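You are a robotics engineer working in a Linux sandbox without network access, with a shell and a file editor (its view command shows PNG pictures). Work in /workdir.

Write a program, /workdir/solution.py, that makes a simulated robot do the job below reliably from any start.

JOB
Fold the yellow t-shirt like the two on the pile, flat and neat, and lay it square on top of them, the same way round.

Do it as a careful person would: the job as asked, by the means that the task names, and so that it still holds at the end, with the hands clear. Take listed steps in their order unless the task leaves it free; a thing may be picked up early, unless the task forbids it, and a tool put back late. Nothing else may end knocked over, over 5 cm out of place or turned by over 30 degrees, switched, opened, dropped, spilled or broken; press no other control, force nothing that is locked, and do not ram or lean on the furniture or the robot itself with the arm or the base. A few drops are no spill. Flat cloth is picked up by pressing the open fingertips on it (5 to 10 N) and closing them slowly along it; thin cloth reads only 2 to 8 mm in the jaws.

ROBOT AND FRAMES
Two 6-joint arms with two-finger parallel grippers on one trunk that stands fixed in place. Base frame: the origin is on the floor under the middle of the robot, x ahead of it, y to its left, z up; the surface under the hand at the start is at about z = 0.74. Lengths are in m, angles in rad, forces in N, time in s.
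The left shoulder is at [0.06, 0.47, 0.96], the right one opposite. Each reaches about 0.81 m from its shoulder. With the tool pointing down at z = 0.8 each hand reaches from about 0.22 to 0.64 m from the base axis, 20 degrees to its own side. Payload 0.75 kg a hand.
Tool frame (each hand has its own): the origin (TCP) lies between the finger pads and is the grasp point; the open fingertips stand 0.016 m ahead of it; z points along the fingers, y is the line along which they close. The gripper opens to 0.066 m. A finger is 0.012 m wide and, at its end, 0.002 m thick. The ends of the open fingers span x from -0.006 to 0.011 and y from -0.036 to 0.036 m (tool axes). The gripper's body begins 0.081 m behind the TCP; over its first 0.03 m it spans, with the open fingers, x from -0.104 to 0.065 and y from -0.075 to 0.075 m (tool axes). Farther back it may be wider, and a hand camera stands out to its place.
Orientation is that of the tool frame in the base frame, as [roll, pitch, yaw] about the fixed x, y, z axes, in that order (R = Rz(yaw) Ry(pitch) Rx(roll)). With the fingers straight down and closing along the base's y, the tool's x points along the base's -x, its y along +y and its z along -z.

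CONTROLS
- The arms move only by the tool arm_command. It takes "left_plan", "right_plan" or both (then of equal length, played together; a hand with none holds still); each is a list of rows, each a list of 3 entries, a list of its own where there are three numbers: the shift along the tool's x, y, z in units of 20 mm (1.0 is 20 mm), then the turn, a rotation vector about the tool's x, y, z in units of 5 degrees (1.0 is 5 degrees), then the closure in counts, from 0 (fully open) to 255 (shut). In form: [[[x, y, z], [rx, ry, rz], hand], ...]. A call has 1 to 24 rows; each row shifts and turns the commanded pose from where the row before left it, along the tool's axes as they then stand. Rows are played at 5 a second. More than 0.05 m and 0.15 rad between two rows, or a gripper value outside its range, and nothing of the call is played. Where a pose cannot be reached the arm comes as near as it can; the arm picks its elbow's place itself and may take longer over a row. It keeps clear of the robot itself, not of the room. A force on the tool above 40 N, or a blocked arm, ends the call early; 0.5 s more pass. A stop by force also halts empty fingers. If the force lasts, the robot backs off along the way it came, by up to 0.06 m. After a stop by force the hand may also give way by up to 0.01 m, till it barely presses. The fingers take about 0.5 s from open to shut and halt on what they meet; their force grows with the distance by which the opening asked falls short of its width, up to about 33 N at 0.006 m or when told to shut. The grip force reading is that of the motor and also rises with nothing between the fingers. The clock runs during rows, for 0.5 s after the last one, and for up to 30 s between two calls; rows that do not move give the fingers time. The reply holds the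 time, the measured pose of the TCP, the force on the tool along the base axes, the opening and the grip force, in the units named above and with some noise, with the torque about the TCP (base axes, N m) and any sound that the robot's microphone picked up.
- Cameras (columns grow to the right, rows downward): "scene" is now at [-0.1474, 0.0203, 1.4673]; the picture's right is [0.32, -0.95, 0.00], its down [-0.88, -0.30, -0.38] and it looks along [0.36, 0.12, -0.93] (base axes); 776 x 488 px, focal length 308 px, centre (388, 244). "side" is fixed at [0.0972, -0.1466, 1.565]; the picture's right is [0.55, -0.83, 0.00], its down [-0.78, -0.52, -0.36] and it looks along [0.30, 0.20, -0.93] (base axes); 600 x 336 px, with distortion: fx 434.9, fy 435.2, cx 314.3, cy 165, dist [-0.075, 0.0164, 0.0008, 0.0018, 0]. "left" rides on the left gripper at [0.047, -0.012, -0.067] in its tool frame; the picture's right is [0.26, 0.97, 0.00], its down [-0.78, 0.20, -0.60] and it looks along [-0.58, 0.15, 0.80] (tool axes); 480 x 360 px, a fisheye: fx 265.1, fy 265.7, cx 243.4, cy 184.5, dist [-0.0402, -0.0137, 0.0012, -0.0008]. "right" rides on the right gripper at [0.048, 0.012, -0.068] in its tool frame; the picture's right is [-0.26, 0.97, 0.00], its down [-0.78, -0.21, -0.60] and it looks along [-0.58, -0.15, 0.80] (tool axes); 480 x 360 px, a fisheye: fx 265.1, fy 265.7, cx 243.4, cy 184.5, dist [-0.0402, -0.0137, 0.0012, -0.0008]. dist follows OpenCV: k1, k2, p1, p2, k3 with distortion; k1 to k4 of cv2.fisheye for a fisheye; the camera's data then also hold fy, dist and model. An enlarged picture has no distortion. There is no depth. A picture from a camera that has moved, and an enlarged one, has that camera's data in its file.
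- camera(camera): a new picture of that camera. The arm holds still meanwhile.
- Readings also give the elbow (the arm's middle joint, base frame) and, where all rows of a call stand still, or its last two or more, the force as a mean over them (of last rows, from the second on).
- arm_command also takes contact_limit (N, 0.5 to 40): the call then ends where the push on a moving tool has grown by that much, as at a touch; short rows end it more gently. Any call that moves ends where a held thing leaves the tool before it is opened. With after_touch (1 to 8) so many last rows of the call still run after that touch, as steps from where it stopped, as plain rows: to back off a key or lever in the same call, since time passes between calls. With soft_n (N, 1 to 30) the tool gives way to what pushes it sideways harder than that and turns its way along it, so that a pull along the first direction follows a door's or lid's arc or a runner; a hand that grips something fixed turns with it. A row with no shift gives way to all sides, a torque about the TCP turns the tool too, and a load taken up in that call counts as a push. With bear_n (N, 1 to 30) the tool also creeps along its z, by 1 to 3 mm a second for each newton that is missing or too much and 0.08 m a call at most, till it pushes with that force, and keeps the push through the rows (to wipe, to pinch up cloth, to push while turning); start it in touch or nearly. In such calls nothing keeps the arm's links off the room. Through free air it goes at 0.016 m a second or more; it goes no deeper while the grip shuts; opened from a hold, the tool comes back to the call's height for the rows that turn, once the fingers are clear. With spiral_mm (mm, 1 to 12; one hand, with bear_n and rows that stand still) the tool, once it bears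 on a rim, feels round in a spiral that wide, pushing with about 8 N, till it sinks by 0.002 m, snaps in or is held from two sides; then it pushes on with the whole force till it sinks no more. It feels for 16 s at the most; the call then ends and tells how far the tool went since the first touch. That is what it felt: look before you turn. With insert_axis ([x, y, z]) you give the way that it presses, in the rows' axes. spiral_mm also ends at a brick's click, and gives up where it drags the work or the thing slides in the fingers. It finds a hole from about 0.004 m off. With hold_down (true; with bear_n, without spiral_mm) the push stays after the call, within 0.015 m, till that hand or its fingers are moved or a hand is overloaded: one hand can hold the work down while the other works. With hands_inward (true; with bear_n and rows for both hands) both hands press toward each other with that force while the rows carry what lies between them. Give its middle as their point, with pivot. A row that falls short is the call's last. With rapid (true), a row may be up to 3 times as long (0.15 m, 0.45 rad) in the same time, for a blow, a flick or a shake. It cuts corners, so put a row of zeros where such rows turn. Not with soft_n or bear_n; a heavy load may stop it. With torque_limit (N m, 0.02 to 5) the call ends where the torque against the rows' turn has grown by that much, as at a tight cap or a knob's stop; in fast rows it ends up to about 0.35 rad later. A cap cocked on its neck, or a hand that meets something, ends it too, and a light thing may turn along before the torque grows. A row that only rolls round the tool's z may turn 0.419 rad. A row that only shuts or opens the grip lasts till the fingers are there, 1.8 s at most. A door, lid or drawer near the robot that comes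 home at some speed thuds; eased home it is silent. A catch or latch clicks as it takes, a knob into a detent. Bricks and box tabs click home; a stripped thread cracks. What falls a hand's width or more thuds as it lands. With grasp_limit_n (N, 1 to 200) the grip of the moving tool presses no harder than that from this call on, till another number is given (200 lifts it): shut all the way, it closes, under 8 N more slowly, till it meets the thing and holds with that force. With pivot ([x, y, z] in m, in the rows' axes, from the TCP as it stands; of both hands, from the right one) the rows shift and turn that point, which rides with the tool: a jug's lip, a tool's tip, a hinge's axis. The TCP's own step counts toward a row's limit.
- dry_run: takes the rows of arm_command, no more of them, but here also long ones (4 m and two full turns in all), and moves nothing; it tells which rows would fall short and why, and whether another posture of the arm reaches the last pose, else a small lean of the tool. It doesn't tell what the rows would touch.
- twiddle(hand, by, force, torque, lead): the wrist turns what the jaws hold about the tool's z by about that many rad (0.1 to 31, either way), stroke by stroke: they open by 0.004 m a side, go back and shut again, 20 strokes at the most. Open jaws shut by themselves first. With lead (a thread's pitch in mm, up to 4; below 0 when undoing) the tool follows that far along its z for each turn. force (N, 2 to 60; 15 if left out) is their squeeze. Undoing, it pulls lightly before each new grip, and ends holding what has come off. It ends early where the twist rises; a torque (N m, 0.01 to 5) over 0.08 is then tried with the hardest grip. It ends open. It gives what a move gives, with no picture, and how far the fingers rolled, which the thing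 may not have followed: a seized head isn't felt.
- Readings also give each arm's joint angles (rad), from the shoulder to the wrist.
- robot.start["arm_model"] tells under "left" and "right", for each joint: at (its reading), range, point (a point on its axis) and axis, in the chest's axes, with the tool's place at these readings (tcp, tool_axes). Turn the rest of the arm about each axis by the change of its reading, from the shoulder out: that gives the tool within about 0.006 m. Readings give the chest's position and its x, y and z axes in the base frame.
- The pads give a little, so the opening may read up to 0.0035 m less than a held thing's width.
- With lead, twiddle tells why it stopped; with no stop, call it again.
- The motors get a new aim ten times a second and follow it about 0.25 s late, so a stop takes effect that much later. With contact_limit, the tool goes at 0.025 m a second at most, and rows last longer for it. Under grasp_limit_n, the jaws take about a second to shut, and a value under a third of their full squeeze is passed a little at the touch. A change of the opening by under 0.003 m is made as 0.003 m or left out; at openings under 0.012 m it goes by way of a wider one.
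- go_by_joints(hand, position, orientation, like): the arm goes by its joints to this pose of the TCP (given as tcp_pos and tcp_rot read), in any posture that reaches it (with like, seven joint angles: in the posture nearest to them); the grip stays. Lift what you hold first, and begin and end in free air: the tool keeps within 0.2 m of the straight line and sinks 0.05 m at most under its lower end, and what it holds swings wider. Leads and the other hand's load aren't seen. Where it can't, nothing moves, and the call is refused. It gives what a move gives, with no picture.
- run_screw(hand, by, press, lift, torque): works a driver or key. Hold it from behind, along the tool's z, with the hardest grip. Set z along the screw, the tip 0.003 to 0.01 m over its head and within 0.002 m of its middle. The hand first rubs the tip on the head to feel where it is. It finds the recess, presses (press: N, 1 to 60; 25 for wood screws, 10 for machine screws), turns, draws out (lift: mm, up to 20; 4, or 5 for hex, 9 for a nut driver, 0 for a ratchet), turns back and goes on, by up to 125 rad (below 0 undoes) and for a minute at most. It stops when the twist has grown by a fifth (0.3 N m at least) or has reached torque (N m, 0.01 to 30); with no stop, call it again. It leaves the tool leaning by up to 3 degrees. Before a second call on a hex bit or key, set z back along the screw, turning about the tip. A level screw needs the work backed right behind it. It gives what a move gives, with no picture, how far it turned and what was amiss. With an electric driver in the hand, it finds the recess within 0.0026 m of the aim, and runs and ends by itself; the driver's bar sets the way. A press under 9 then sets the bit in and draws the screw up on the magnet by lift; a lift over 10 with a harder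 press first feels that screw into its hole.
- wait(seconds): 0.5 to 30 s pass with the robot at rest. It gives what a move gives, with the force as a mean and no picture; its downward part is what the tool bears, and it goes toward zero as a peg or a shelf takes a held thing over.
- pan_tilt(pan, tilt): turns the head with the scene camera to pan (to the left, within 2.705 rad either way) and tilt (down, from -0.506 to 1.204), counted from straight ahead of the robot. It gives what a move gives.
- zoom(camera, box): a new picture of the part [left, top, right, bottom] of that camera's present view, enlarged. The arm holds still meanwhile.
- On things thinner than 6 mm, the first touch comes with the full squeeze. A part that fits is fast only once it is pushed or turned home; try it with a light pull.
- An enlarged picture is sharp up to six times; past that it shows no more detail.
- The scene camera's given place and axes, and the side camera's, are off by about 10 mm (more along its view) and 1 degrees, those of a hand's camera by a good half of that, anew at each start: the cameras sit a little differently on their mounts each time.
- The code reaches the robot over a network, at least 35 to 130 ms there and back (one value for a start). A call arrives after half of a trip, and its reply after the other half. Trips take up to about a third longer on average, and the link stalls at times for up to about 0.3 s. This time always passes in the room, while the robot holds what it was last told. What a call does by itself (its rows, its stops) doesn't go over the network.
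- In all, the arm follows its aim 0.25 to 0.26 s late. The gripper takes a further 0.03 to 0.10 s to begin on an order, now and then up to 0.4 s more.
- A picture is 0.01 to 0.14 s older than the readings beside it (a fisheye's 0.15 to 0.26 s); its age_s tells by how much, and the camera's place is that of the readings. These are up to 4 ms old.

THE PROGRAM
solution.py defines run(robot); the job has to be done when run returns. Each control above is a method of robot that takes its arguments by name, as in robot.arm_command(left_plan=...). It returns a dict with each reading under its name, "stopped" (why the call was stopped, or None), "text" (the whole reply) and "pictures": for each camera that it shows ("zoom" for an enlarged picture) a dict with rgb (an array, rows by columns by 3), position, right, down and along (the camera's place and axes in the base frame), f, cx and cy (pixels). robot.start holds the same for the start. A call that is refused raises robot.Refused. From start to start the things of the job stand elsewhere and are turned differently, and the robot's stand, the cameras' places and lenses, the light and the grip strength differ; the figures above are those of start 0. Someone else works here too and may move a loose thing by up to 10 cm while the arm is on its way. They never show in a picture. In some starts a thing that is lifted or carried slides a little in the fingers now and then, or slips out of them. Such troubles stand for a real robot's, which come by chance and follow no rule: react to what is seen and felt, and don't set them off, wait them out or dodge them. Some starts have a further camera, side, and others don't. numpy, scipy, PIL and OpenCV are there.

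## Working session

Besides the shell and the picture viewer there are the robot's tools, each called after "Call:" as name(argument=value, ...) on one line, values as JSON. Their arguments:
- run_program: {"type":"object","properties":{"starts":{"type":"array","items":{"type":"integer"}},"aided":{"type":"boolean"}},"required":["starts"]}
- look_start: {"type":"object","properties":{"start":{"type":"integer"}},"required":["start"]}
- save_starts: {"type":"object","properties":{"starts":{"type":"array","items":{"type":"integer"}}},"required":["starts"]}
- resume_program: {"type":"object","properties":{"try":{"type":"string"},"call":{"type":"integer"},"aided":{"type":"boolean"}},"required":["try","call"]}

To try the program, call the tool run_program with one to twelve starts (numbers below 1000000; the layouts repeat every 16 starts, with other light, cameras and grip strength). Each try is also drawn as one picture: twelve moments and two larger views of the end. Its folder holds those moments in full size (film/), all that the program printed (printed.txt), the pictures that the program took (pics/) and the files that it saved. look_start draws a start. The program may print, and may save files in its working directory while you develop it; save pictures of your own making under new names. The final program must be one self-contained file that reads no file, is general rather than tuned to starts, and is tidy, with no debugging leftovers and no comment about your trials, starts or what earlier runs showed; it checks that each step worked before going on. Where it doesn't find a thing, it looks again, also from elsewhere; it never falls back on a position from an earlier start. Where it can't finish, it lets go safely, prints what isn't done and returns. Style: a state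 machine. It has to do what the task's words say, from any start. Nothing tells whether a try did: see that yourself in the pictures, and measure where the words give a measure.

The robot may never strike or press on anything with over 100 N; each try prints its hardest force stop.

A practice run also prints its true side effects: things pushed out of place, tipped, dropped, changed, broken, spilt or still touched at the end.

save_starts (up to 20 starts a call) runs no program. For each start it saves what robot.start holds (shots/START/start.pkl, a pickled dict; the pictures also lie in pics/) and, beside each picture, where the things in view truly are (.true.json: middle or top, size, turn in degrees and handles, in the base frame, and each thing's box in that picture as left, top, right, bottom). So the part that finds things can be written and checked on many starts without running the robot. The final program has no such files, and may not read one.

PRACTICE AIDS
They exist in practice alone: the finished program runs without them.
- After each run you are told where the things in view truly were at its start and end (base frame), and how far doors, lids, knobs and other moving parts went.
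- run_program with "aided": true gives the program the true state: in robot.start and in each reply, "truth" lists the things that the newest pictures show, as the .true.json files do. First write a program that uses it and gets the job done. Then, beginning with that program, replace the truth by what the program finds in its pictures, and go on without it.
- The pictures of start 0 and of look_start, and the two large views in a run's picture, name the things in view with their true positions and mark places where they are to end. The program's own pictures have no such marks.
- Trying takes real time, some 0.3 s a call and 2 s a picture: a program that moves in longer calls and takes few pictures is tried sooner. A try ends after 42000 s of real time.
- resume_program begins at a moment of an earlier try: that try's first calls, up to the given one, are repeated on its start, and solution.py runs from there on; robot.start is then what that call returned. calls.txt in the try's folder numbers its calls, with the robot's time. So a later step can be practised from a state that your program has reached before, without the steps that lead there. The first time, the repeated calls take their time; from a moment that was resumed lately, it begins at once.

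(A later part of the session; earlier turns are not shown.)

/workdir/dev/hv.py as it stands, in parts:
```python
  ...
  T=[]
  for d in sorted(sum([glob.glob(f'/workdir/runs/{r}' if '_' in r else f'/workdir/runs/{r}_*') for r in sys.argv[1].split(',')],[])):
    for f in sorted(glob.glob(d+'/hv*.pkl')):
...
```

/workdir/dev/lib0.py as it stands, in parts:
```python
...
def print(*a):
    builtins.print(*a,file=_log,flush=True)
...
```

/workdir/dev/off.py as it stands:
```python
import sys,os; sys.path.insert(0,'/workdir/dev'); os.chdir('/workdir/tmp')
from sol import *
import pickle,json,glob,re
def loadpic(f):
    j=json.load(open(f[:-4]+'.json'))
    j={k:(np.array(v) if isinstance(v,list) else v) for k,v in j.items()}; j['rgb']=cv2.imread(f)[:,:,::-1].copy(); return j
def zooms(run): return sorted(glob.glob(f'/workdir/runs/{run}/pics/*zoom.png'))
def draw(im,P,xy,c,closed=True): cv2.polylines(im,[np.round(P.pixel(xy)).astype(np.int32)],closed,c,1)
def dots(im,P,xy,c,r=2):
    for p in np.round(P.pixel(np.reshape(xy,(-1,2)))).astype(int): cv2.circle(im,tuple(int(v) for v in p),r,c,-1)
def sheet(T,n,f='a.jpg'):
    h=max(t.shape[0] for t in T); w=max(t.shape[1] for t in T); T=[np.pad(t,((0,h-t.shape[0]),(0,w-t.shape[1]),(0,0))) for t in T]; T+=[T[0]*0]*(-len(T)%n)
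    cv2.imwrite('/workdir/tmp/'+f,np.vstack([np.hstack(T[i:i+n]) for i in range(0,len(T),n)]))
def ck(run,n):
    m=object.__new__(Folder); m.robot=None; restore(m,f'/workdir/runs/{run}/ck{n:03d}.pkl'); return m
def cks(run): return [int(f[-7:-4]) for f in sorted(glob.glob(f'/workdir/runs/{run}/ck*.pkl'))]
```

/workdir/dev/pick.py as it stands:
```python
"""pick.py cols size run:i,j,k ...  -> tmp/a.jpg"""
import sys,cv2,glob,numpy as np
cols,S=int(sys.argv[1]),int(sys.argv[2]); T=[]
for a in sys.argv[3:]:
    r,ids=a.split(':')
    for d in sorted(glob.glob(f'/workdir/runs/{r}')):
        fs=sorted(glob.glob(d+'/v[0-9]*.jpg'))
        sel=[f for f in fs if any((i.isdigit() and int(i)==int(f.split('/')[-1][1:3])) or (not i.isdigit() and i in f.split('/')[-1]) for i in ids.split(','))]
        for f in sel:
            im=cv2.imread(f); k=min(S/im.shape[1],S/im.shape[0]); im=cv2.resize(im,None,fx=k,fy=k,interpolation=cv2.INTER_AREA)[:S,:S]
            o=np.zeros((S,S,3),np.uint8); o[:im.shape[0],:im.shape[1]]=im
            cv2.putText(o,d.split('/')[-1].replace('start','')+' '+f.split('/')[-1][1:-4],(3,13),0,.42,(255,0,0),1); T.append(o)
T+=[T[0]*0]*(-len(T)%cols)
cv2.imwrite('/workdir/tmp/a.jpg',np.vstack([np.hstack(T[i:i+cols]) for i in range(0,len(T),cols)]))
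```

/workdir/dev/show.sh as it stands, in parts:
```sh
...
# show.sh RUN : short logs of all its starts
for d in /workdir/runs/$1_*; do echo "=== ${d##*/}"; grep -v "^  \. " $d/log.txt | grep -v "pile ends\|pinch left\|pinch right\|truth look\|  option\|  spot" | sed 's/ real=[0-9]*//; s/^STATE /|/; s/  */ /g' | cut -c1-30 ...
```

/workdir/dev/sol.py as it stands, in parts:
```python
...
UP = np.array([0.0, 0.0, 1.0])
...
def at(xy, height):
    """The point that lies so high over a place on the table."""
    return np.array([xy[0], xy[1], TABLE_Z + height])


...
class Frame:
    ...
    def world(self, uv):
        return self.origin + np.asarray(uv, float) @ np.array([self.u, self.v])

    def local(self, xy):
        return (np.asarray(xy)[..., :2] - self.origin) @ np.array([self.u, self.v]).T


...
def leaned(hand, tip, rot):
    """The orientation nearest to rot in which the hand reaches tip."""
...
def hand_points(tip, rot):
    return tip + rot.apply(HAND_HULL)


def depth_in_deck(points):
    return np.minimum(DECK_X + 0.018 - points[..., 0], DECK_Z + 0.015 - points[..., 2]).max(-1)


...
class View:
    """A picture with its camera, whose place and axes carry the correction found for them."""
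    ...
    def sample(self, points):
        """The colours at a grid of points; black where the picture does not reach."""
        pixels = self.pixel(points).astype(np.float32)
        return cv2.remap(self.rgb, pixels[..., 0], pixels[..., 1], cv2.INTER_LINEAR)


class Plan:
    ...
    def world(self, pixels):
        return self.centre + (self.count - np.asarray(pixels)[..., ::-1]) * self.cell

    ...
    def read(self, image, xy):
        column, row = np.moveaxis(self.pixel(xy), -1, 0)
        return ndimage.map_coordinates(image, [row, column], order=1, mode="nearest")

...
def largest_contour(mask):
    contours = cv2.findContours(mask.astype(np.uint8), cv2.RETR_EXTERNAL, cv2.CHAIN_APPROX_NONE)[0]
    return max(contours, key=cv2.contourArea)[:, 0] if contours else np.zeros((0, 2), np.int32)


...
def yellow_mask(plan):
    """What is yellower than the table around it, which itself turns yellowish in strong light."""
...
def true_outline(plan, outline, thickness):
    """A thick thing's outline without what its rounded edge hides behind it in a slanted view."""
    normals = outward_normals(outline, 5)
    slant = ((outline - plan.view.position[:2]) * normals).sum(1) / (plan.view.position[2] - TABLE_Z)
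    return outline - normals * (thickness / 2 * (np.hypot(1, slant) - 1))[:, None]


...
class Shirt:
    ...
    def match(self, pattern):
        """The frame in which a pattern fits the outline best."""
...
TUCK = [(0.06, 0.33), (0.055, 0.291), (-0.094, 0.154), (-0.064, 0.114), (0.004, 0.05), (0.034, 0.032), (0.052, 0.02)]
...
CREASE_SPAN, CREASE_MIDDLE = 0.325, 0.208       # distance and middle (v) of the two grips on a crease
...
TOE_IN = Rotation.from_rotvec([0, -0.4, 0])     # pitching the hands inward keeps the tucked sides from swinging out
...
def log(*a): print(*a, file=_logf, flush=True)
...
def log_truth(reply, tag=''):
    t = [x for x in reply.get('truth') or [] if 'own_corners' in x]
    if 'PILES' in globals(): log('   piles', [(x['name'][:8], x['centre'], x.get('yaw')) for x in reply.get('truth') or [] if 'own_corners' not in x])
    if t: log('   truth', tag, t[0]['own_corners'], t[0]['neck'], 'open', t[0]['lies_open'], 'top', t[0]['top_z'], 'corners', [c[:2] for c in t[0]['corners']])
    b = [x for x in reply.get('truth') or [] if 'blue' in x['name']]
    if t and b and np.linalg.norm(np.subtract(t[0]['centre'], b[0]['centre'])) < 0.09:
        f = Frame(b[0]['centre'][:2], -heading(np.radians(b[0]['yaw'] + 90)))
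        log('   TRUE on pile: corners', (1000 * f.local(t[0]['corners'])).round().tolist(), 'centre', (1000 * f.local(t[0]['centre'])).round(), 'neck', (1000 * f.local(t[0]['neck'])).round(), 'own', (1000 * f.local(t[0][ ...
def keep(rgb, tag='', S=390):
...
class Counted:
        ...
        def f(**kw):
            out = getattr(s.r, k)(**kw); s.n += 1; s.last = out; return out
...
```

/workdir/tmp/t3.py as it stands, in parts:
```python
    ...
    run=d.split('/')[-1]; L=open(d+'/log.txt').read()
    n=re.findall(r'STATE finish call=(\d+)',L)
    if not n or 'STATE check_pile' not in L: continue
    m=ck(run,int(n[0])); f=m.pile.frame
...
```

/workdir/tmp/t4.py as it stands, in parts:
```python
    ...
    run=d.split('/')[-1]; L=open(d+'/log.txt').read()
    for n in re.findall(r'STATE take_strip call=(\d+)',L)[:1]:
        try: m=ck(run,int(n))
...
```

```bash
cd /workdir; cat > tmp/sk.py <<'E'
import sys; sys.path.insert(0,'/workdir/dev')
from off import *
def arr(s): return np.array([float(x) for x in s.replace(',',' ').split()])
rows=[]
for r in sys.argv[1:]:
  for d in sorted(glob.glob(f'/workdir/runs/{r}_*')):
    run=d.split('/')[-1]; L=open(d+'/log.txt').read()
    if 'TRUE on pile' not in L or 'STATE lay_on_pile' not in L: continue
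    i=L.rfind('STATE take_strip'); j=L.rfind('STATE lay_on_pile'); n=int(re.match(r'STATE take_strip call=(\d+)',L[i:]).group(1)); n2=int(re.match(r'STATE lay_on_pile call=(\d+)',L[j:]).group(1))
    m=ck(run,n); f=m.frame
    mv=re.findall(r'n=(\d+) l:\[(.*?)\].*? r:\[(.*?)\]',L[i:j])
    if len(mv)<3: continue
    down=[f.local(arr(x))*1000 for x in mv[-2][1:]]; shut=[f.local(arr(x))*1000 for x in mv[-1][1:]]
    mv2=re.findall(r'n=(\d+) l:\[(.*?)\].*? r:\[(.*?)\]',L[j:L.find('STATE check_pile',j)])
    dz=[(arr(x[1])[2]-arr(x[2])[2])*1000 for x in mv2[:3]]
    t=re.search(r'TRUE on pile: corners (\[\[.*?\]\]) centre \[(.*?)\] neck \[(.*?)\] own (\[\[.*?\]\]) top ([\d.]+)',L[j:]); C=np.array(eval(t.group(1))); neck=arr(t.group(3)); own=np.array(eval(t.group(4)))
    tl=re.findall(r'truth look (\[\[.*?\]\]) (\[.*?\]) open',L[:i])[-1]; o0=f.local(np.array(eval(tl[0])))*1000; n0=f.local(np.array(eval(tl[1])))*1000
    top=C[np.argsort(C[:,1])[:2],0].mean(); bot=C[np.argsort(C[:,1])[2:],0].mean()
    dn=neck[0]-bot-n0[0]; dh=own[:2,0].mean()-bot-o0[:2,0].mean()
    rows.append([down[0][1]-down[1][1],shut[0][1]-shut[1][1],dz[0],dz[-1],dn,dh,top-bot,neck[0]-top,n0[0]])
    print(run[:3],run[9:].ljust(4),f'down dv {down[0][1]-down[1][1]:5.1f} u {down[0][0]:4.0f} {down[1][0]:4.0f} shut dv {shut[0][1]-shut[1][1]:5.1f} dz',np.round(dz),f'| strip neck {n0[0]:4.0f} hem {o0[:2,0].round()} | neck move {dn:4.0f} hem move {dh:4.0f} top-bot {top-bot:4.0f} neck-top {neck[0]-top:4.0f} fold mid {bot:3.0f} hem v {own[:2,1]} top {t.group(5)}')
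rows=np.array(rows); print(np.corrcoef(rows.T).round(2))
E
python3 tmp/sk.py 026 032 038
```

```text
026 60   down dv   3.0 u  -59   56 shut dv  -0.4 dz [-11.   1.   8.] | strip neck    8 hem [-49.  -8.] | neck move   -6 hem move   -4 top-bot   12 neck-top  -10 fold mid  -3 hem v [-95. -84.] top 0.822
026 64   down dv   3.0 u  -57   55 shut dv   0.0 dz [-12.   1.  -2.] | strip neck   -2 hem [-32.  21.] | neck move   -0 hem move   27 top-bot   18 neck-top  -20 fold mid  -2 hem v [-85. -61.] top 0.816
026 67   down dv   2.8 u  -49   48 shut dv  -2.1 dz [-2.  0. -1.] | strip neck   -4 hem [-61.  38.] | neck move  -16 hem move    1 top-bot  -10 neck-top  -10 fold mid  -6 hem v [-72. -59.] top 0.816
026 69   down dv   3.1 u  -56   53 shut dv  -4.9 dz [  8.   7. -15.] | strip neck    5 hem [-50.  26.] | neck move   -3 hem move   26 top-bot   14 neck-top  -12 fold mid   2 hem v [-74. -68.] top 0.816
026 70   down dv  -2.8 u  -48   49 shut dv  -3.9 dz [  8.   1. -17.] | strip neck    5 hem [-33.  21.] | neck move  -19 hem move   22 top-bot   -5 neck-top  -10 fold mid   2 hem v [-53. -41.] top 0.815
026 73   down dv   3.2 u  -47   47 shut dv  -1.8 dz [-11.  -2.   3.] | strip neck    6 hem [-32.  30.] | neck move    6 hem move   29 top-bot   20 neck-top   -8 fold mid  -6 hem v [-62. -61.] top 0.82
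026 75   down dv  -0.2 u  -49   53 shut dv  -0.2 dz [  5.   6. -16.] | strip neck    3 hem [-26.  27.] | neck move   13 hem move  -14 top-bot   -4 neck-top   20 fold mid  -1 hem v [-65. -56.] top 0.818
032 68   down dv   1.7 u  -36   42 shut dv  -2.2 dz [  8.   4. -11.] | strip neck    4 hem [-10.  10.] | neck move    1 hem move   -3 top-bot   -1 neck-top    6 fold mid  -8 hem v [-73. -33.] top 0.82
032 77   down dv   0.1 u  -41   41 shut dv   2.3 dz [-1. -2. -4.] | strip neck  -20 hem [-28.  15.] | neck move   -8 hem move  -14 top-bot  -14 neck-top  -14 fold mid   1 hem v [-82. -54.] top 0.82
032 80   down dv   0.0 u  -45   38 shut dv  -1.0 dz [  4.  -6. -22.] | strip neck   -2 hem [-24.  17.] | neck move    4 hem move   27 top-bot   10 neck-top   -8 fold mid  -5 hem v [-85. -57.] top 0.817
032 81   down dv   0.6 u  -38   38 shut dv   3.5 dz [ 3.  5. -2.] | strip neck   18 hem [-13.  48.] | neck move    8 hem move   10 top-bot   19 neck-top    7 fold mid  -9 hem v [-82. -52.] top 0.848
032 83   down dv  -0.9 u  -42   39 shut dv  -0.8 dz [ 4. -3. -2.] | strip neck   -5 hem [-22.   6.] | neck move   -4 hem move  -16 top-bot  -18 neck-top    9 fold mid  -2 hem v [-78. -36.] top 0.817
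032 85   down dv   3.0 u  -51   38 shut dv  -4.0 dz [  8.  -3. -17.] | strip neck    1 hem [-23.  17.] | neck move    5 hem move   13 top-bot    4 neck-top    2 fold mid   0 hem v [-73. -54.] top 0.817
032 87   down dv   9.1 u  -39   51 shut dv   3.0 dz [  4.  22. -11.] | strip neck   -3 hem [-9.  6.] | neck move   16 hem move   -5 top-bot  -12 neck-top   25 fold mid   0 hem v [-51. -46.] top 0.817
032 89   down dv   0.8 u  -41   39 shut dv  -3.1 dz [ 7. -5.  2.] | strip neck   -3 hem [-13.  -0.] | neck move   -8 hem move   10 top-bot    2 neck-top  -12 fold mid  -6 hem v [-60. -37.] top 0.821
032 91   down dv  -0.7 u  -47   50 shut dv   0.3 dz [  6.   0. -15.] | strip neck    7 hem [-5. 25.] | neck move  -35 hem move    9 top-bot   -4 neck-top  -24 fold mid  -2 hem v [-70. -36.] top 0.821
032 92   down dv   2.6 u  -43   37 shut dv   1.5 dz [6. 0. 5.] | strip neck    8 hem [-12.  10.] | neck move   -7 hem move   12 top-bot   10 neck-top   -8 fold mid -11 hem v [-73. -65.] top 0.815
032 94   down dv  -0.2 u  -46   48 shut dv  -0.2 dz [ 4.  4. -8.] | strip neck    0 hem [-16.  33.] | neck move   19 hem move   13 top-bot   14 neck-top    5 fold mid  -8 hem v [-65. -69.] top 0.827
038 101  down dv   2.5 u  -45   43 shut dv  -2.4 dz [ 6. -8. -5.] | strip neck   -2 hem [-22.  37.] | neck move  -10 hem move    4 top-bot    8 neck-top  -20 fold mid  -1 hem v [-66. -39.] top 0.821
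038 103  down dv   4.3 u  -61   48 shut dv  -3.5 dz [5. 4. 2.] | strip neck   10 hem [-76.  35.] | neck move   14 hem move   -3 top-bot    2 neck-top   22 fold mid  -6 hem v [-59. -62.] top 0.816
038 105  down dv   4.2 u  -54   54 shut dv   1.0 dz [ 3. -5.  5.] | strip neck    5 hem [-36.  33.] | neck move  -22 hem move   19 top-bot   -2 neck-top  -14 fold mid  -2 hem v [-48. -28.] top 0.819
038 107  down dv  -2.0 u  -45   46 shut dv  -0.8 dz [11. -4. -6.] | strip neck   -4 hem [-10.  22.] | neck move    9 hem move   -5 top-bot   10 neck-top   -4 fold mid   0 hem v [-58. -37.] top 0.816
038 108  down dv   9.2 u  -52   48 shut dv   2.5 dz [ 7. -5. 13.] | strip neck   35 hem [-9. -4.] | neck move  -21 hem move  -35 top-bot  -12 neck-top   26 fold mid  -4 hem v [-45. -36.] top 0.83
038 109  down dv  -0.4 u  -46   49 shut dv  -1.6 dz [ 3. -1. -4.] | strip neck  -12 hem [-40.  10.] | neck move  -16 hem move   12 top-bot   -2 neck-top  -26 fold mid -11 hem v [-53. -38.] top 0.818
038 110  down dv   0.6 u  -47   46 shut dv   0.7 dz [ 5. -6.  5.] | strip neck   13 hem [-31.  27.] | neck move    6 hem move    6 top-bot    5 neck-top   14 fold mid  -2 hem v [-39. -43.] top 0.822
038 96   down dv   0.0 u  -55   48 shut dv   0.0 dz [  6.  -3. -11.] | strip neck    9 hem [-31.  20.] | neck move    3 hem move   27 top-bot   14 neck-top   -1 fold mid  -2 hem v [-77. -48.] top 0.819
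038 97   down dv  -7.2 u  -43   42 shut dv   0.9 dz [ 1. -8.  4.] | strip neck   -8 hem [-20.  36.] | neck move   -1 hem move  -12 top-bot   15 neck-top  -24 fold mid   0 hem v [-41. -37.] top 0.822
038 99   down dv   1.4 u  -51   47 shut dv  -1.5 dz [ 7. -8.  3.] | strip neck   -5 hem [-42.  18.] | neck move  -12 hem move    0 top-bot   -5 neck-top  -12 fold mid  -7 hem v [-50. -51.] top 0.823
[[ 1.    0.14 -0.11  0.24  0.01 -0.1  -0.22  0.47  0.44]
 [ 0.14  1.   -0.18  0.34  0.04 -0.36 -0.09  0.23  0.19]
 [-0.11 -0.18  1.   -0.35 -0.04 -0.17 -0.29  0.27  0.13]
 [ 0.24  0.34 -0.35  1.   -0.18 -0.37 -0.    0.03  0.27]
 [ 0.01  0.04 -0.04 -0.18  1.    0.04  0.4   0.54 -0.04]
 [-0.1  -0.36 -0.17 -0.37  0.04  1.    0.59 -0.44 -0.08]
 [-0.22 -0.09 -0.29 -0.    0.4   0.59  1.   -0.27  0.17]
 [ 0.47  0.23  0.27  0.03  0.54 -0.44 -0.27  1.    0.52]
 [ 0.44  0.19  0.13  0.27 -0.04 -0.08  0.17  0.52  1.  ]]
```

```bash
cd /workdir; python3 dev/pick.py 5 380 038_start108:2,3,4,5,6 038_start103:2,3,4,5,7 038_start98:2,3,4,7,10 038_start100:2,3 038_start97:2,3,5; grep "truth look" runs/038_start108/log.txt runs/038_start103/log.txt | cut -c1-250
```

```text
runs/038_start108/log.txt:   truth look [[0.308, 0.024, 0.742], [0.352, -0.057, 0.755], [0.418, -0.093, 0.752], [0.403, 0.117, 0.741]] [0.486, -0.062, 0.755] open 0.24 top 0.8 corners [[0.282, -0.012], [0.414, -0.104], [0.494, -0.057], [0.403, 0.13]]
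runs/038_start108/log.txt:   truth look [[0.335, 0.269, 0.742], [0.33, -0.026, 0.748], [0.502, -0.101, 0.756], [0.49, 0.304, 0.747]] [0.614, 0.107, 0.742] open 0.7 top 0.774 corners [[0.335, 0.269], [0.33, -0.026], [0.502, -0.109], [0.535, 0.303]]
runs/038_start108/log.txt:   truth look [[0.279, 0.071, 0.742], [0.271, 0.054, 0.742], [0.539, 0.112, 0.752], [0.513, 0.038, 0.741]] [0.628, 0.09, 0.742] open 0.5 top 0.773 corners [[0.247, 0.133], [0.261, -0.015], [0.628, 0.019], [0.622, 0.151]]
runs/038_start108/log.txt:   truth look [[0.275, 0.065, 0.742], [0.264, 0.055, 0.742], [0.524, 0.138, 0.754], [0.513, 0.067, 0.741]] [0.629, 0.105, 0.742] open 0.49 top 0.774 corners [[0.238, 0.123], [0.262, -0.014], [0.63, 0.044], [0.604, 0.178]]
runs/038_start108/log.txt:   truth look [[0.281, 0.067, 0.742], [0.268, 0.059, 0.742], [0.525, 0.136, 0.752], [0.514, 0.073, 0.741]] [0.637, 0.091, 0.744] open 0.48 top 0.775 corners [[0.244, 0.126], [0.264, -0.01], [0.635, 0.039], [0.614, 0.165]]
runs/038_start108/log.txt:   truth look [[0.281, 0.067, 0.742], [0.268, 0.059, 0.742], [0.525, 0.136, 0.752], [0.514, 0.073, 0.741]] [0.637, 0.091, 0.744] open 0.48 top 0.775 corners [[0.244, 0.126], [0.264, -0.01], [0.635, 0.039], [0.614, 0.165]]
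runs/038_start108/log.txt:   truth look [[0.451, -0.167, 0.79], [0.444, -0.175, 0.786], [0.416, -0.191, 0.813], [0.432, -0.178, 0.797]] [0.524, -0.205, 0.794] open 0.3 top 0.83 corners [[0.309, -0.172], [0.373, -0.326], [0.523, -0.28], [0.433, -0.105
runs/038_start108/log.txt:   truth look [[0.483, -0.247, 0.79], [0.474, -0.254, 0.786], [0.445, -0.267, 0.813], [0.462, -0.255, 0.797]] [0.551, -0.293, 0.794] open 0.3 top 0.83 corners [[0.34, -0.236], [0.387, -0.397], [0.541, -0.368], [0.472, -0.186
runs/038_start103/log.txt:   truth look [[0.31, -0.211, 0.742], [0.388, -0.259, 0.755], [0.463, -0.259, 0.752], [0.348, -0.083, 0.741]] [0.507, -0.198, 0.755] open 0.24 top 0.8 corners [[0.341, -0.072], [0.309, -0.268], [0.464, -0.27], [0.502, -0.173
runs/038_start103/log.txt:   truth look [[0.343, 0.14, 0.742], [0.334, -0.152, 0.751], [0.514, -0.226, 0.75], [0.506, 0.173, 0.743]] [0.629, -0.027, 0.742] open 0.73 top 0.78 corners [[0.343, 0.14], [0.334, -0.152], [0.528, -0.24], [0.528, 0.174]]
runs/038_start103/log.txt:   truth look [[0.294, 0.195, 0.742], [0.252, 0.092, 0.742], [0.557, 0.076, 0.749], [0.526, -0.011, 0.741]] [0.614, -0.028, 0.742] open 0.55 top 0.765 corners [[0.241, 0.037], [0.609, -0.078], [0.635, 0.066], [0.308, 0.223]]
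runs/038_start103/log.txt:   truth look [[0.294, 0.195, 0.742], [0.252, 0.092, 0.742], [0.557, 0.076, 0.749], [0.526, -0.011, 0.741]] [0.614, -0.028, 0.742] open 0.55 top 0.765 corners [[0.241, 0.037], [0.609, -0.078], [0.635, 0.066], [0.308, 0.223]]
runs/038_start103/log.txt:   truth look [[0.459, -0.056, 0.745], [0.477, -0.227, 0.789], [0.469, -0.175, 0.798], [0.429, -0.151, 0.786]] [0.504, -0.187, 0.783] open 0.31 top 0.816 corners [[0.312, -0.099], [0.33, -0.258], [0.499, -0.275], [0.466, -0.
runs/038_start103/log.txt:   truth look [[0.492, -0.345, 0.742], [0.492, -0.515, 0.789], [0.491, -0.463, 0.797], [0.454, -0.433, 0.786]] [0.525, -0.48, 0.783] open 0.31 top 0.816 corners [[0.342, -0.526], [0.507, -0.566], [0.501, -0.351], [0.346, -0.
```

View /workdir/tmp/a.jpg

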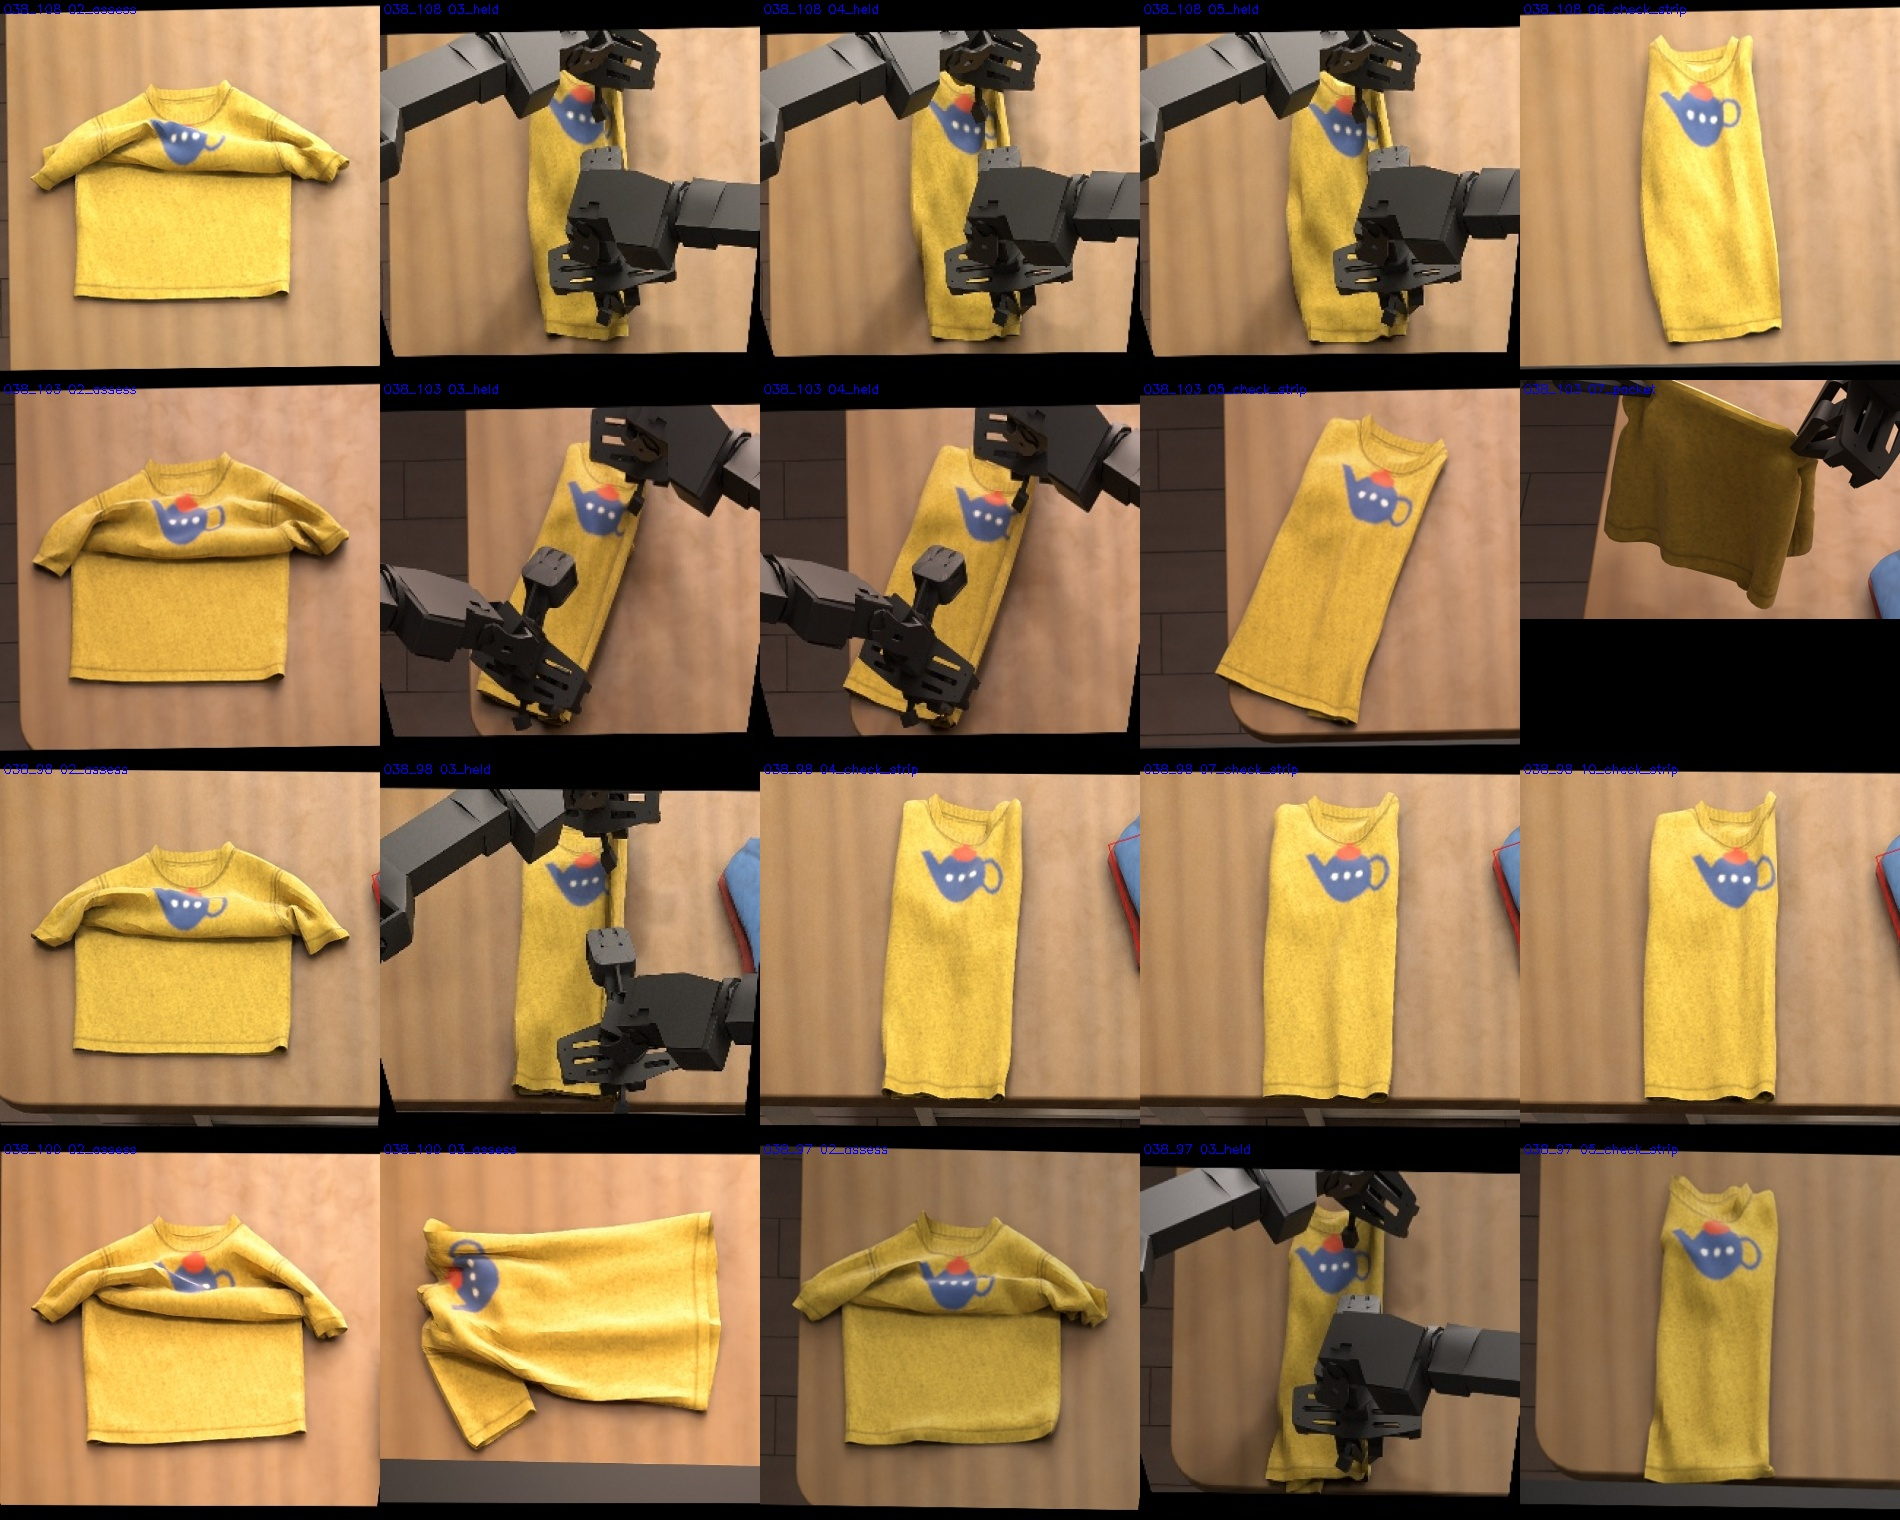

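```bash
cd /workdir; ls runs/038_start105/film; python3 -c "
import cv2,glob
for f in sorted(glob.glob('runs/038_start105/film/*'))[-3:]: print(f,cv2.imread(f).shape)
print(cv2.imread('runs/038_start105/film.png').shape)"
```

```text
00_0s.png
01_4s.png
02_16s.png
03_22s.png
04_29s.png
05_39s.png
06_44s.png
07_57s.png
08_62s.png
09_70s.png
10_80s.png
11_80s.png
runs/038_start105/film/09_70s.png (400, 640, 3)
runs/038_start105/film/10_80s.png (400, 640, 3)
runs/038_start105/film/11_80s.png (400, 640, 3)
(1000, 1280, 3)
```

View /workdir/runs/038_start105/film.png

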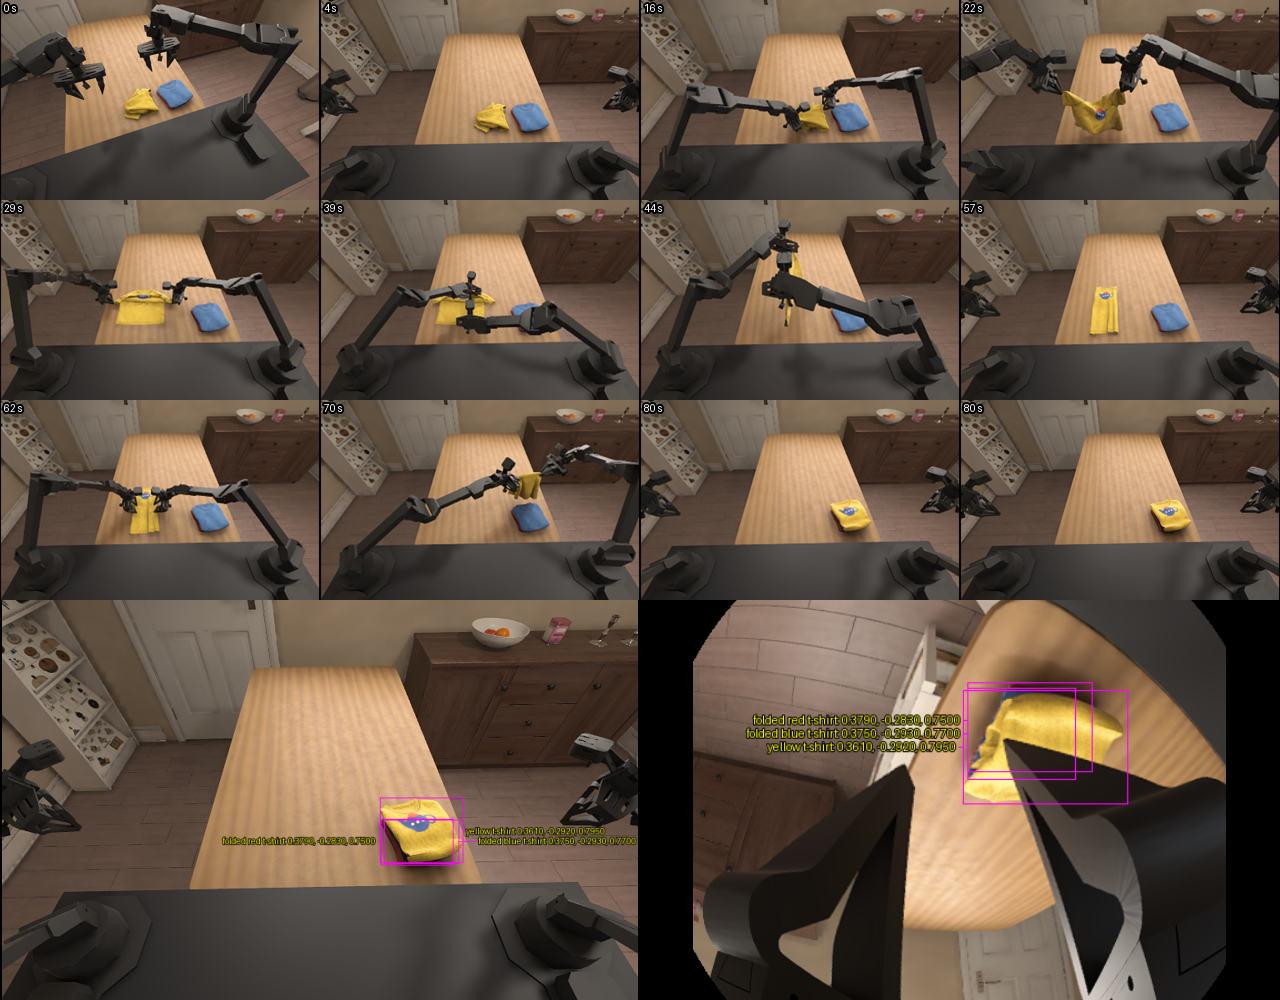

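```bash
cd /workdir
cat > tmp/d.py <<'E'
import sys; sys.path.insert(0,'/workdir/dev')
from off import *
m=ck('038_start100',39)
hand='right'; rot=m.rots[hand]; v=CREASE_MIDDLE+m.span/2
for u,h in TUCK+[(-0.03,.08),(0.02,.04)]:
    tip=at(m.spot.world([u,v]),h)-m.arms.offset[hand]
    out=[]
    for lean in np.arange(0,1.2,.1):
        try: o=leaned(hand,tip,Rotation.from_rotvec([0,lean,0])*rot); out.append(round(1000*depth_in_deck(hand_points(tip,o))))
        except StepFailed: out.append(None)
    print(u,h,tip,out)
print(m.arms.offset)
E
python3 tmp/d.py; grep "option" runs/038_start98/log.txt runs/038_start108/log.txt runs/038_start103/log.txt; cat dev/mock.py
```

```text
0.06 0.33 [0.257 0.042 1.07 ] [-233, -238, -241, -242, -244, -245, -246, -246, -247, -244, -241, -238]
0.055 0.291 [0.257 0.047 1.031] [-194, -199, -202, -206, -208, -209, -210, -210, -210, -207, -204, -201]
-0.094 0.154 [0.257 0.196 0.894] [-45, -49, -50, -52, -53, -55, -55, -57, -57, -58, -58, -59]
-0.064 0.114 [0.257 0.166 0.854] [-13, -20, -28, -33, -36, -38, -40, -42, -44, -46, -47, -49]
0.004 0.05 [0.257 0.098 0.79 ] [34, 31, 28, 20, 11, 3, -4, -10, -15, -19, -20, -25]
0.034 0.032 [0.257 0.068 0.772] [34, 31, 28, 24, 19, 13, 7, -1, -9, -17, -26, -32]
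0.052 0.02 [0.257 0.05  0.76 ] [34, 31, 28, 24, 19, 13, 7, -1, -9, -17, -26, -35]
-0.03 0.08 [0.257 0.132 0.82 ] [18, 9, 0, -8, -15, -20, -25, -30, -35, -39, -44, -46]
0.02 0.04 [0.257 0.082 0.78 ] [34, 31, 28, 24, 19, 13, 6, -1, -9, -16, -23, -29]
{'left': array([-0.002,  0.002,  0.   ]), 'right': array([ 0.002, -0.002,  0.   ])}
runs/038_start98/log.txt:   option 1 left 1.63 0.00 [0.67 0.13] [-1.  0.]
runs/038_start98/log.txt:   option 1 left 1.42 0.00 [0.67 0.13] [-1.  0.]
runs/038_start98/log.txt:   option 1 left 1.62 0.00 [0.67 0.13] [-1.  0.]
runs/038_start108/log.txt:   option 1 left 1.61 0.00 [0.65 0.1 ] [-1.  0.]
runs/038_start108/log.txt:   option 1 left 2.33 0.00 [0.65 0.1 ] [-1.  0.]
runs/038_start108/log.txt:   option 1 left 1.53 0.00 [0.65 0.1 ] [-1.  0.]
runs/038_start103/log.txt:   option 1 right 0.93 0.32 [ 0.65 -0.01] [-0.94   0.342]
runs/038_start103/log.txt:   option -1 left 1.28 0.00 [0.67 0.08] [-1.  0.]
"""kinematic mock: checks row limits, reach and python errors; the shirt is a polygon set by state"""
import sys; sys.path.insert(0,'/workdir/dev')
from off import *
import sol
HALF=np.array([(.025,.004),(.046,0),(.056,.011),(.14,.048),(.215,.1),(.18,.165),(.145,.165),(.145,.385)]); FOLD=np.array([(.025,.009),(.046,0),(.056,.013),(.07,.03),(.075,.385)])
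CORN=np.vstack([HALF[:-1],[(.085,.385)]]); MIRROR=int(os.environ.get('MIRROR',0))
def shape(a,b): return np.vstack([a,b[::-1]*[-1,1]])
UPS=np.array([(.025,.009),(.046,0),(.056,.013),(.13,.035),(.215,.04),(.19,.11),(.145,.11),(.145,.31)])
CAM=dict(position=np.array([-.119,0,1.493]),right=np.array([0,-1.,0]),down=np.array([-.7513,0,-.66]),along=np.array([.66,0,-.7513]),f=308.,cx=388.,cy=244.)
class Mock:
    class Refused(Exception): pass
    def __init__(s,n):
        s.table,s.pile,s.poly=pickle.load(open('layouts.pkl','rb'))[n]; s.h=.004; s.print=None; s.t=0
        s.p={h:np.array([.33,y,1.02]) for h,y in zip(HANDS,(.11,-.15))}; s.R={h:tool_rotation(0) for h in HANDS}; s.o={h:.066 for h in HANDS}; s.start=s.reply(); s.worst=1; s.gap=1; s.hit={}
    def reply(s,**k):
        r=dict(stopped=None,text='',time_s=round(s.t,1),**k)
        for h in HANDS: r.update({h+'_tcp_pos':s.p[h].copy(),h+'_tcp_rot':s.R[h].as_euler('xyz'),h+'_opening':max(s.o[h],.003),h+'_ft_force':[0,0,0]})
        return r
    def pan_tilt(s,**k): return s.reply()
    def wait(s,seconds): return s.reply()
    def arm_command(s,**k):
        plans={h:k[h+'_plan'] for h in HANDS if h+'_plan' in k}; n=len(list(plans.values())[0]); assert n<=24 and all(len(p)==n for p in plans.values()); s.t+=.2*n+.6; m=3 if k.get('rapid') else 1
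        for i in range(n):
            for h,p in plans.items():
                d,w,g=p[i]; assert np.linalg.norm(d)*.02<=.05*m and np.linalg.norm(w)*np.radians(5)<=.15*m and 0<=g<=255,(d,w,g)
                s.p[h]=s.p[h]+s.R[h].apply(d)*.02; s.R[h]=s.R[h]*Rotation.from_rotvec(np.array(w)*np.radians(5)); s.o[h]=.066*(1-g/255)
                s.worst=min(s.worst,reach_margin(h,s.tip(h),s.R[h]))
                H=hand_points(s.tip(h),s.R[h]); box=Box(s.pile,[1,0]).corners()
                for name,d in(('deck',np.minimum(DECK_X-H[:,0],DECK_Z-H[:,2]).max()),('table',(TABLE_Z-H[:,2]).max()),('pile',np.minimum(depth_in(box,H),TABLE_Z+.045-H[:,2]).max())):
                    if d>0: s.hit[name,s.state,h]=round(max(s.hit.get((name,s.state,h),0),d),3)
            s.gap=min(s.gap,hands_gap(*[(s.tip(h),s.R[h]) for h in HANDS]))
        return s.reply()
    def tip(s,h): return s.p[h]+s.R[h].apply(FINGERTIP)
    def render(s,c):
        c=dict(c,rgb=np.full((488,776,3),(70,50,45),np.uint8)); v=View(c)
        def fill(P,col): cv2.fillPoly(c['rgb'],[np.round(v.pixel(P)*16).astype(np.int32)],col,cv2.LINE_AA,4)
        fill([at(p,0) for p in s.table],(200,155,110)); fill([at(p,.03) for p in s.pile],(90,125,175)); B=Box(s.pile,[-1,0]).frame; fill([at(B.world([.04*np.cos(a),-.085+.04*np.sin(a)]),.03) for a in np.linspace(0,np.pi,9)],(70,100,150)); fill([at(p,s.h) for p in s.poly],(215,180,55))
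        if s.print is not None: fill([at(s.print+.02*heading(a),s.h) for a in range(6)],(50,60,130))
        for h in HANDS:
            if s.o[h]<.001 and s.state=='survey': fill(s.tip(h)+s.R[h].apply([[0,0,0],[0,.04,-.07],[0,-.04,-.07]]),(40,40,40))
        return c
    def camera(s,camera): return s.reply(pictures={'scene':s.render(CAM)})
    def zoom(s,camera,box):
        k=min(776/(box[2]-box[0]),488/(box[3]-box[1])); return s.reply(pictures={'zoom':s.render(dict(CAM,f=308*k,cx=388+(388-(box[0]+box[2])/2)*k,cy=244+(244-(box[1]+box[3])/2)*k))})
def play(n):
    r=Mock(n); r.state=None; seq=[]
    def ck(m,state):
        prev,new=r.state,state.__name__; r.state=m.state_name=new; seq.append(new); log('STATE',new,r.t)
        if new=='recover': raise KeyboardInterrupt
        if new=='tuck_sides': m.span=.35
        if prev=='lay_open':
            f=Frame(m.spot.world([0,.06]),-m.spot.v); H=HALF.copy(); H[-1,1]=.27
            r.poly=f.world(shape(H,H)); r.print=None if MIRROR else f.world([0,.08])
        if prev=='hang_by_hem': r.poly=m.spot.world(shape(HALF,HALF)); r.print=m.spot.world([0,.08])
        if prev=='stretch_crease': r.f=m.spot; r.poly=r.f.world(shape(FOLD,FOLD)); r.print=r.f.world([0,.08])
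        if new=='fetch_pile': r.home=r.pile; r.pile=r.pile+fetching_shift(m.table,m.pile); print('  shift',fetching_shift(m.table,m.pile))
        if prev=='lay_on_pile': r.poly=r.pile; r.h=.05; r.print=r.pile.mean(0)
    push=Folder.push_pile
    def pushing(m,goal):
        push(m,goal)
        if r.state=='return_pile': r.pile=r.poly=r.home; r.print=r.pile.mean(0)
    Folder.push_pile=pushing
    sol.checkpoint=ck; c=Counted(r)
    try: Folder(c).run()
    except KeyboardInterrupt: pass
    Folder.push_pile=push
    print(n,f't={r.t:.0f} reach {r.worst:.4f} gap {r.gap:.3f}',' '.join(x[:6] for x in seq[5:]),r.hit, np.round(getattr(r,'f',Frame([0,0],[1,0])).origin,2),np.round(getattr(r,'f',Frame([0,0],[1,0])).v,2))
if __name__=='__main__':
    sol.keep=lambda *a,**k:None
    Folder.excess_widths=lambda m:np.zeros(2)
    for a in sys.argv[1:]:
        if '=' in a: k,v=a.split('='); setattr(sol,k,eval(v) if v[0] in 'TF0123456789.' else v)
        else: open('log.txt','a').write(f'=== {a}\n'); play(int(a))
```

```bash
cd /workdir; cat > tmp/hang.py <<'E'
import sys; sys.path.insert(0,'/workdir/dev')
from off import *
def arr(s): return np.array([float(x) for x in s.replace(',',' ').split()])
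class V: pass
T=[];rows=[]
for r in sys.argv[1:]:
  for d in sorted(glob.glob(f'/workdir/runs/{r}_*')):
    run=d.split('/')[-1]; L=open(d+'/log.txt').read()
    if 'STATE finish' not in L or 'STATE check_pile' not in L: continue
    j=L.rfind('STATE lay_on_pile'); n2=int(re.match(r'STATE lay_on_pile call=(\d+)',L[j:]).group(1))
    try: m=ck(run,n2); e=ck(run,int(re.findall(r'STATE finish call=(\d+)',L)[0]))
    except Exception as x: print(run,x); continue
    f=m.frame
    mv=re.findall(r'n=(\d+) l:\[(.*?)\].*? r:\[(.*?)\]',L[j:])[0]; l,rr=arr(mv[1]),arr(mv[2])
    Z=[z for z in zooms(run)]
    calls=[x.split() for x in open(d+'/calls.txt')]; k=sum(1 for c in calls if c[0].isdigit() and int(c[0])<=n2+1 and c[-1]=='zoom')
    view=View(loadpic(Z[k]),m.correction)
    mid=(l+rr)/2; u,h=np.meshgrid(np.arange(-150,150)/1000,np.arange(-30,270)/1000)
    P=mid+u[...,None]*np.r_[f.u,0]-h[...,None]*UP
    p=V(); p.rgb=view.sample(P); p.cell=.001
    y=yellow_mask(p)&(p.rgb.max(2)>0); c=largest_contour(y); M=cv2.fillPoly(np.zeros(y.shape,np.uint8),[c],1)
    ext=[(np.flatnonzero(M[a+30:b+30].any(0))[[0,-1]]-150) for a,b in((30,70),(70,120),(120,270))]
    o=true_outline(e.shirt.plan,e.shirt.outline,.026); q=e.pile.frame.local(o)*1000
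    rows.append(np.r_[ext[2],q[:,0].min(),q[:,0].max(),np.ptp(ext[2]),np.ptp(q[:,0]),np.mean(ext[2]),(q[:,0].min()+q[:,0].max())/2])
    print(run,*ext,'w',np.ptp(ext[2]),'final',q[:,0].min().round(),q[:,0].max().round(),np.ptp(q[:,0]).round())
    im=np.ascontiguousarray(p.rgb[:,:,::-1]); cv2.polylines(im,[c],True,(0,0,255),1); cv2.putText(im,run.replace('start','')+f' {q[:,0].min():.0f} {q[:,0].max():.0f}',(3,290),0,.45,(255,0,0),1); T.append(im)
sheet(T,6); print(np.corrcoef(np.array(rows).T).round(2))
E
python3 tmp/hang.py 026 032 038
```

```text
026_start60 [-99 101] [-107  110] [-103  116] w 219 final -123.0 99.0 222.0
026_start64 [-85  99] [-89 110] [-93 113] w 206 final -96.0 116.0 212.0
026_start66 [-79  88] [-85  92] [-86 101] w 187 final -116.0 95.0 211.0
026_start67 [-88  72] [-97  83] [-110   83] w 193 final -105.0 87.0 192.0
026_start69 [-90  93] [-100  104] [-116  105] w 221 final -102.0 118.0 220.0
026_start70 [-77  72] [-79  74] [-81  76] w 157 final -95.0 100.0 195.0
026_start72 [-84  85] [-86  91] [-91  93] w 184 final -94.0 112.0 206.0
026_start73 [-83  84] [-85  99] [-87 107] w 194 final -86.0 113.0 199.0
026_start75 [-83  97] [-87 110] [-92 110] w 202 final -99.0 102.0 201.0
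026_start79 [-79  90] [-79 100] [-81  99] w 180 final -96.0 105.0 201.0
032_start68 [-75  73] [-81  80] [-91  86] w 177 final -90.0 81.0 171.0
032_start77 [-70  64] [-76  77] [-85  79] w 164 final -105.0 78.0 183.0
032_start80 [-75  70] [-79  73] [-85  76] w 161 final -81.0 94.0 175.0
032_start81 [-63  76] [-66  76] [-70  65] w 135 final -86.0 94.0 179.0
032_start82 [-83  79] [-95  84] [-109   86] w 195 final -124.0 116.0 240.0
032_start83 [-78  66] [-89  72] [-102   73] w 175 final -112.0 79.0 191.0
032_start85 [-80  66] [-91  70] [-93  73] w 166 final -97.0 95.0 192.0
032_start87 [-90  62] [-100   64] [-113   67] w 180 final -147.0 98.0 244.0
032_start89 [-81  60] [-91  57] [-103   54] w 157 final -87.0 68.0 155.0
032_start91 [-77  71] [-82  78] [-86  80] w 166 final -97.0 97.0 193.0
032_start92 [-85  68] [-101   72] [-123   72] w 195 final -111.0 90.0 200.0
032_start94 [-78  76] [-79  76] [-79  74] w 153 final -92.0 92.0 184.0
038_start101 [-77  67] [-79  66] [-79  63] w 142 final -86.0 97.0 183.0
038_start103 [-105   80] [-119   81] [-140   80] w 220 final -121.0 99.0 220.0
038_start105 [-91  73] [-97  73] [-103   73] w 176 final -97.0 91.0 188.0
038_start107 [-75  77] [-77  82] [-79  75] w 154 final -80.0 88.0 167.0
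038_start108 [-102   71] [-109   61] [-111   51] w 162 final -118.0 81.0 199.0
038_start109 [-82  74] [-80  76] [-79  77] w 156 final -109.0 77.0 186.0
038_start110 [-76  75] [-75  83] [-77  83] w 160 final -85.0 86.0 171.0
038_start96 [-80  74] [-77  74] [-75  74] w 149 final -86.0 94.0 180.0
038_start97 [-68  92] [-71 100] [-80  67] w 147 final -86.0 85.0 171.0
038_start98 [-82  98] [-94 100] [-81  76] w 157 final -105.0 103.0 208.0
038_start99 [-80  73] [-83  65] [-89  58] w 147 final -102.0 78.0 180.0
[[ 1.   -0.03  0.64 -0.1  -0.7  -0.54  0.68  0.45]
 [-0.03  1.   -0.06  0.66  0.74  0.45  0.71  0.39]
 [ 0.64 -0.06  1.   -0.09 -0.48 -0.79  0.41  0.74]
 [-0.1   0.66 -0.09  1.    0.54  0.68  0.41  0.6 ]
 [-0.7   0.74 -0.48  0.54  1.    0.69  0.05 -0.03]
 [-0.54  0.45 -0.79  0.68  0.69  1.   -0.05 -0.18]
 [ 0.68  0.71  0.41  0.41  0.05 -0.05  1.    0.6 ]
 [ 0.45  0.39  0.74  0.6  -0.03 -0.18  0.6   1.  ]]
```

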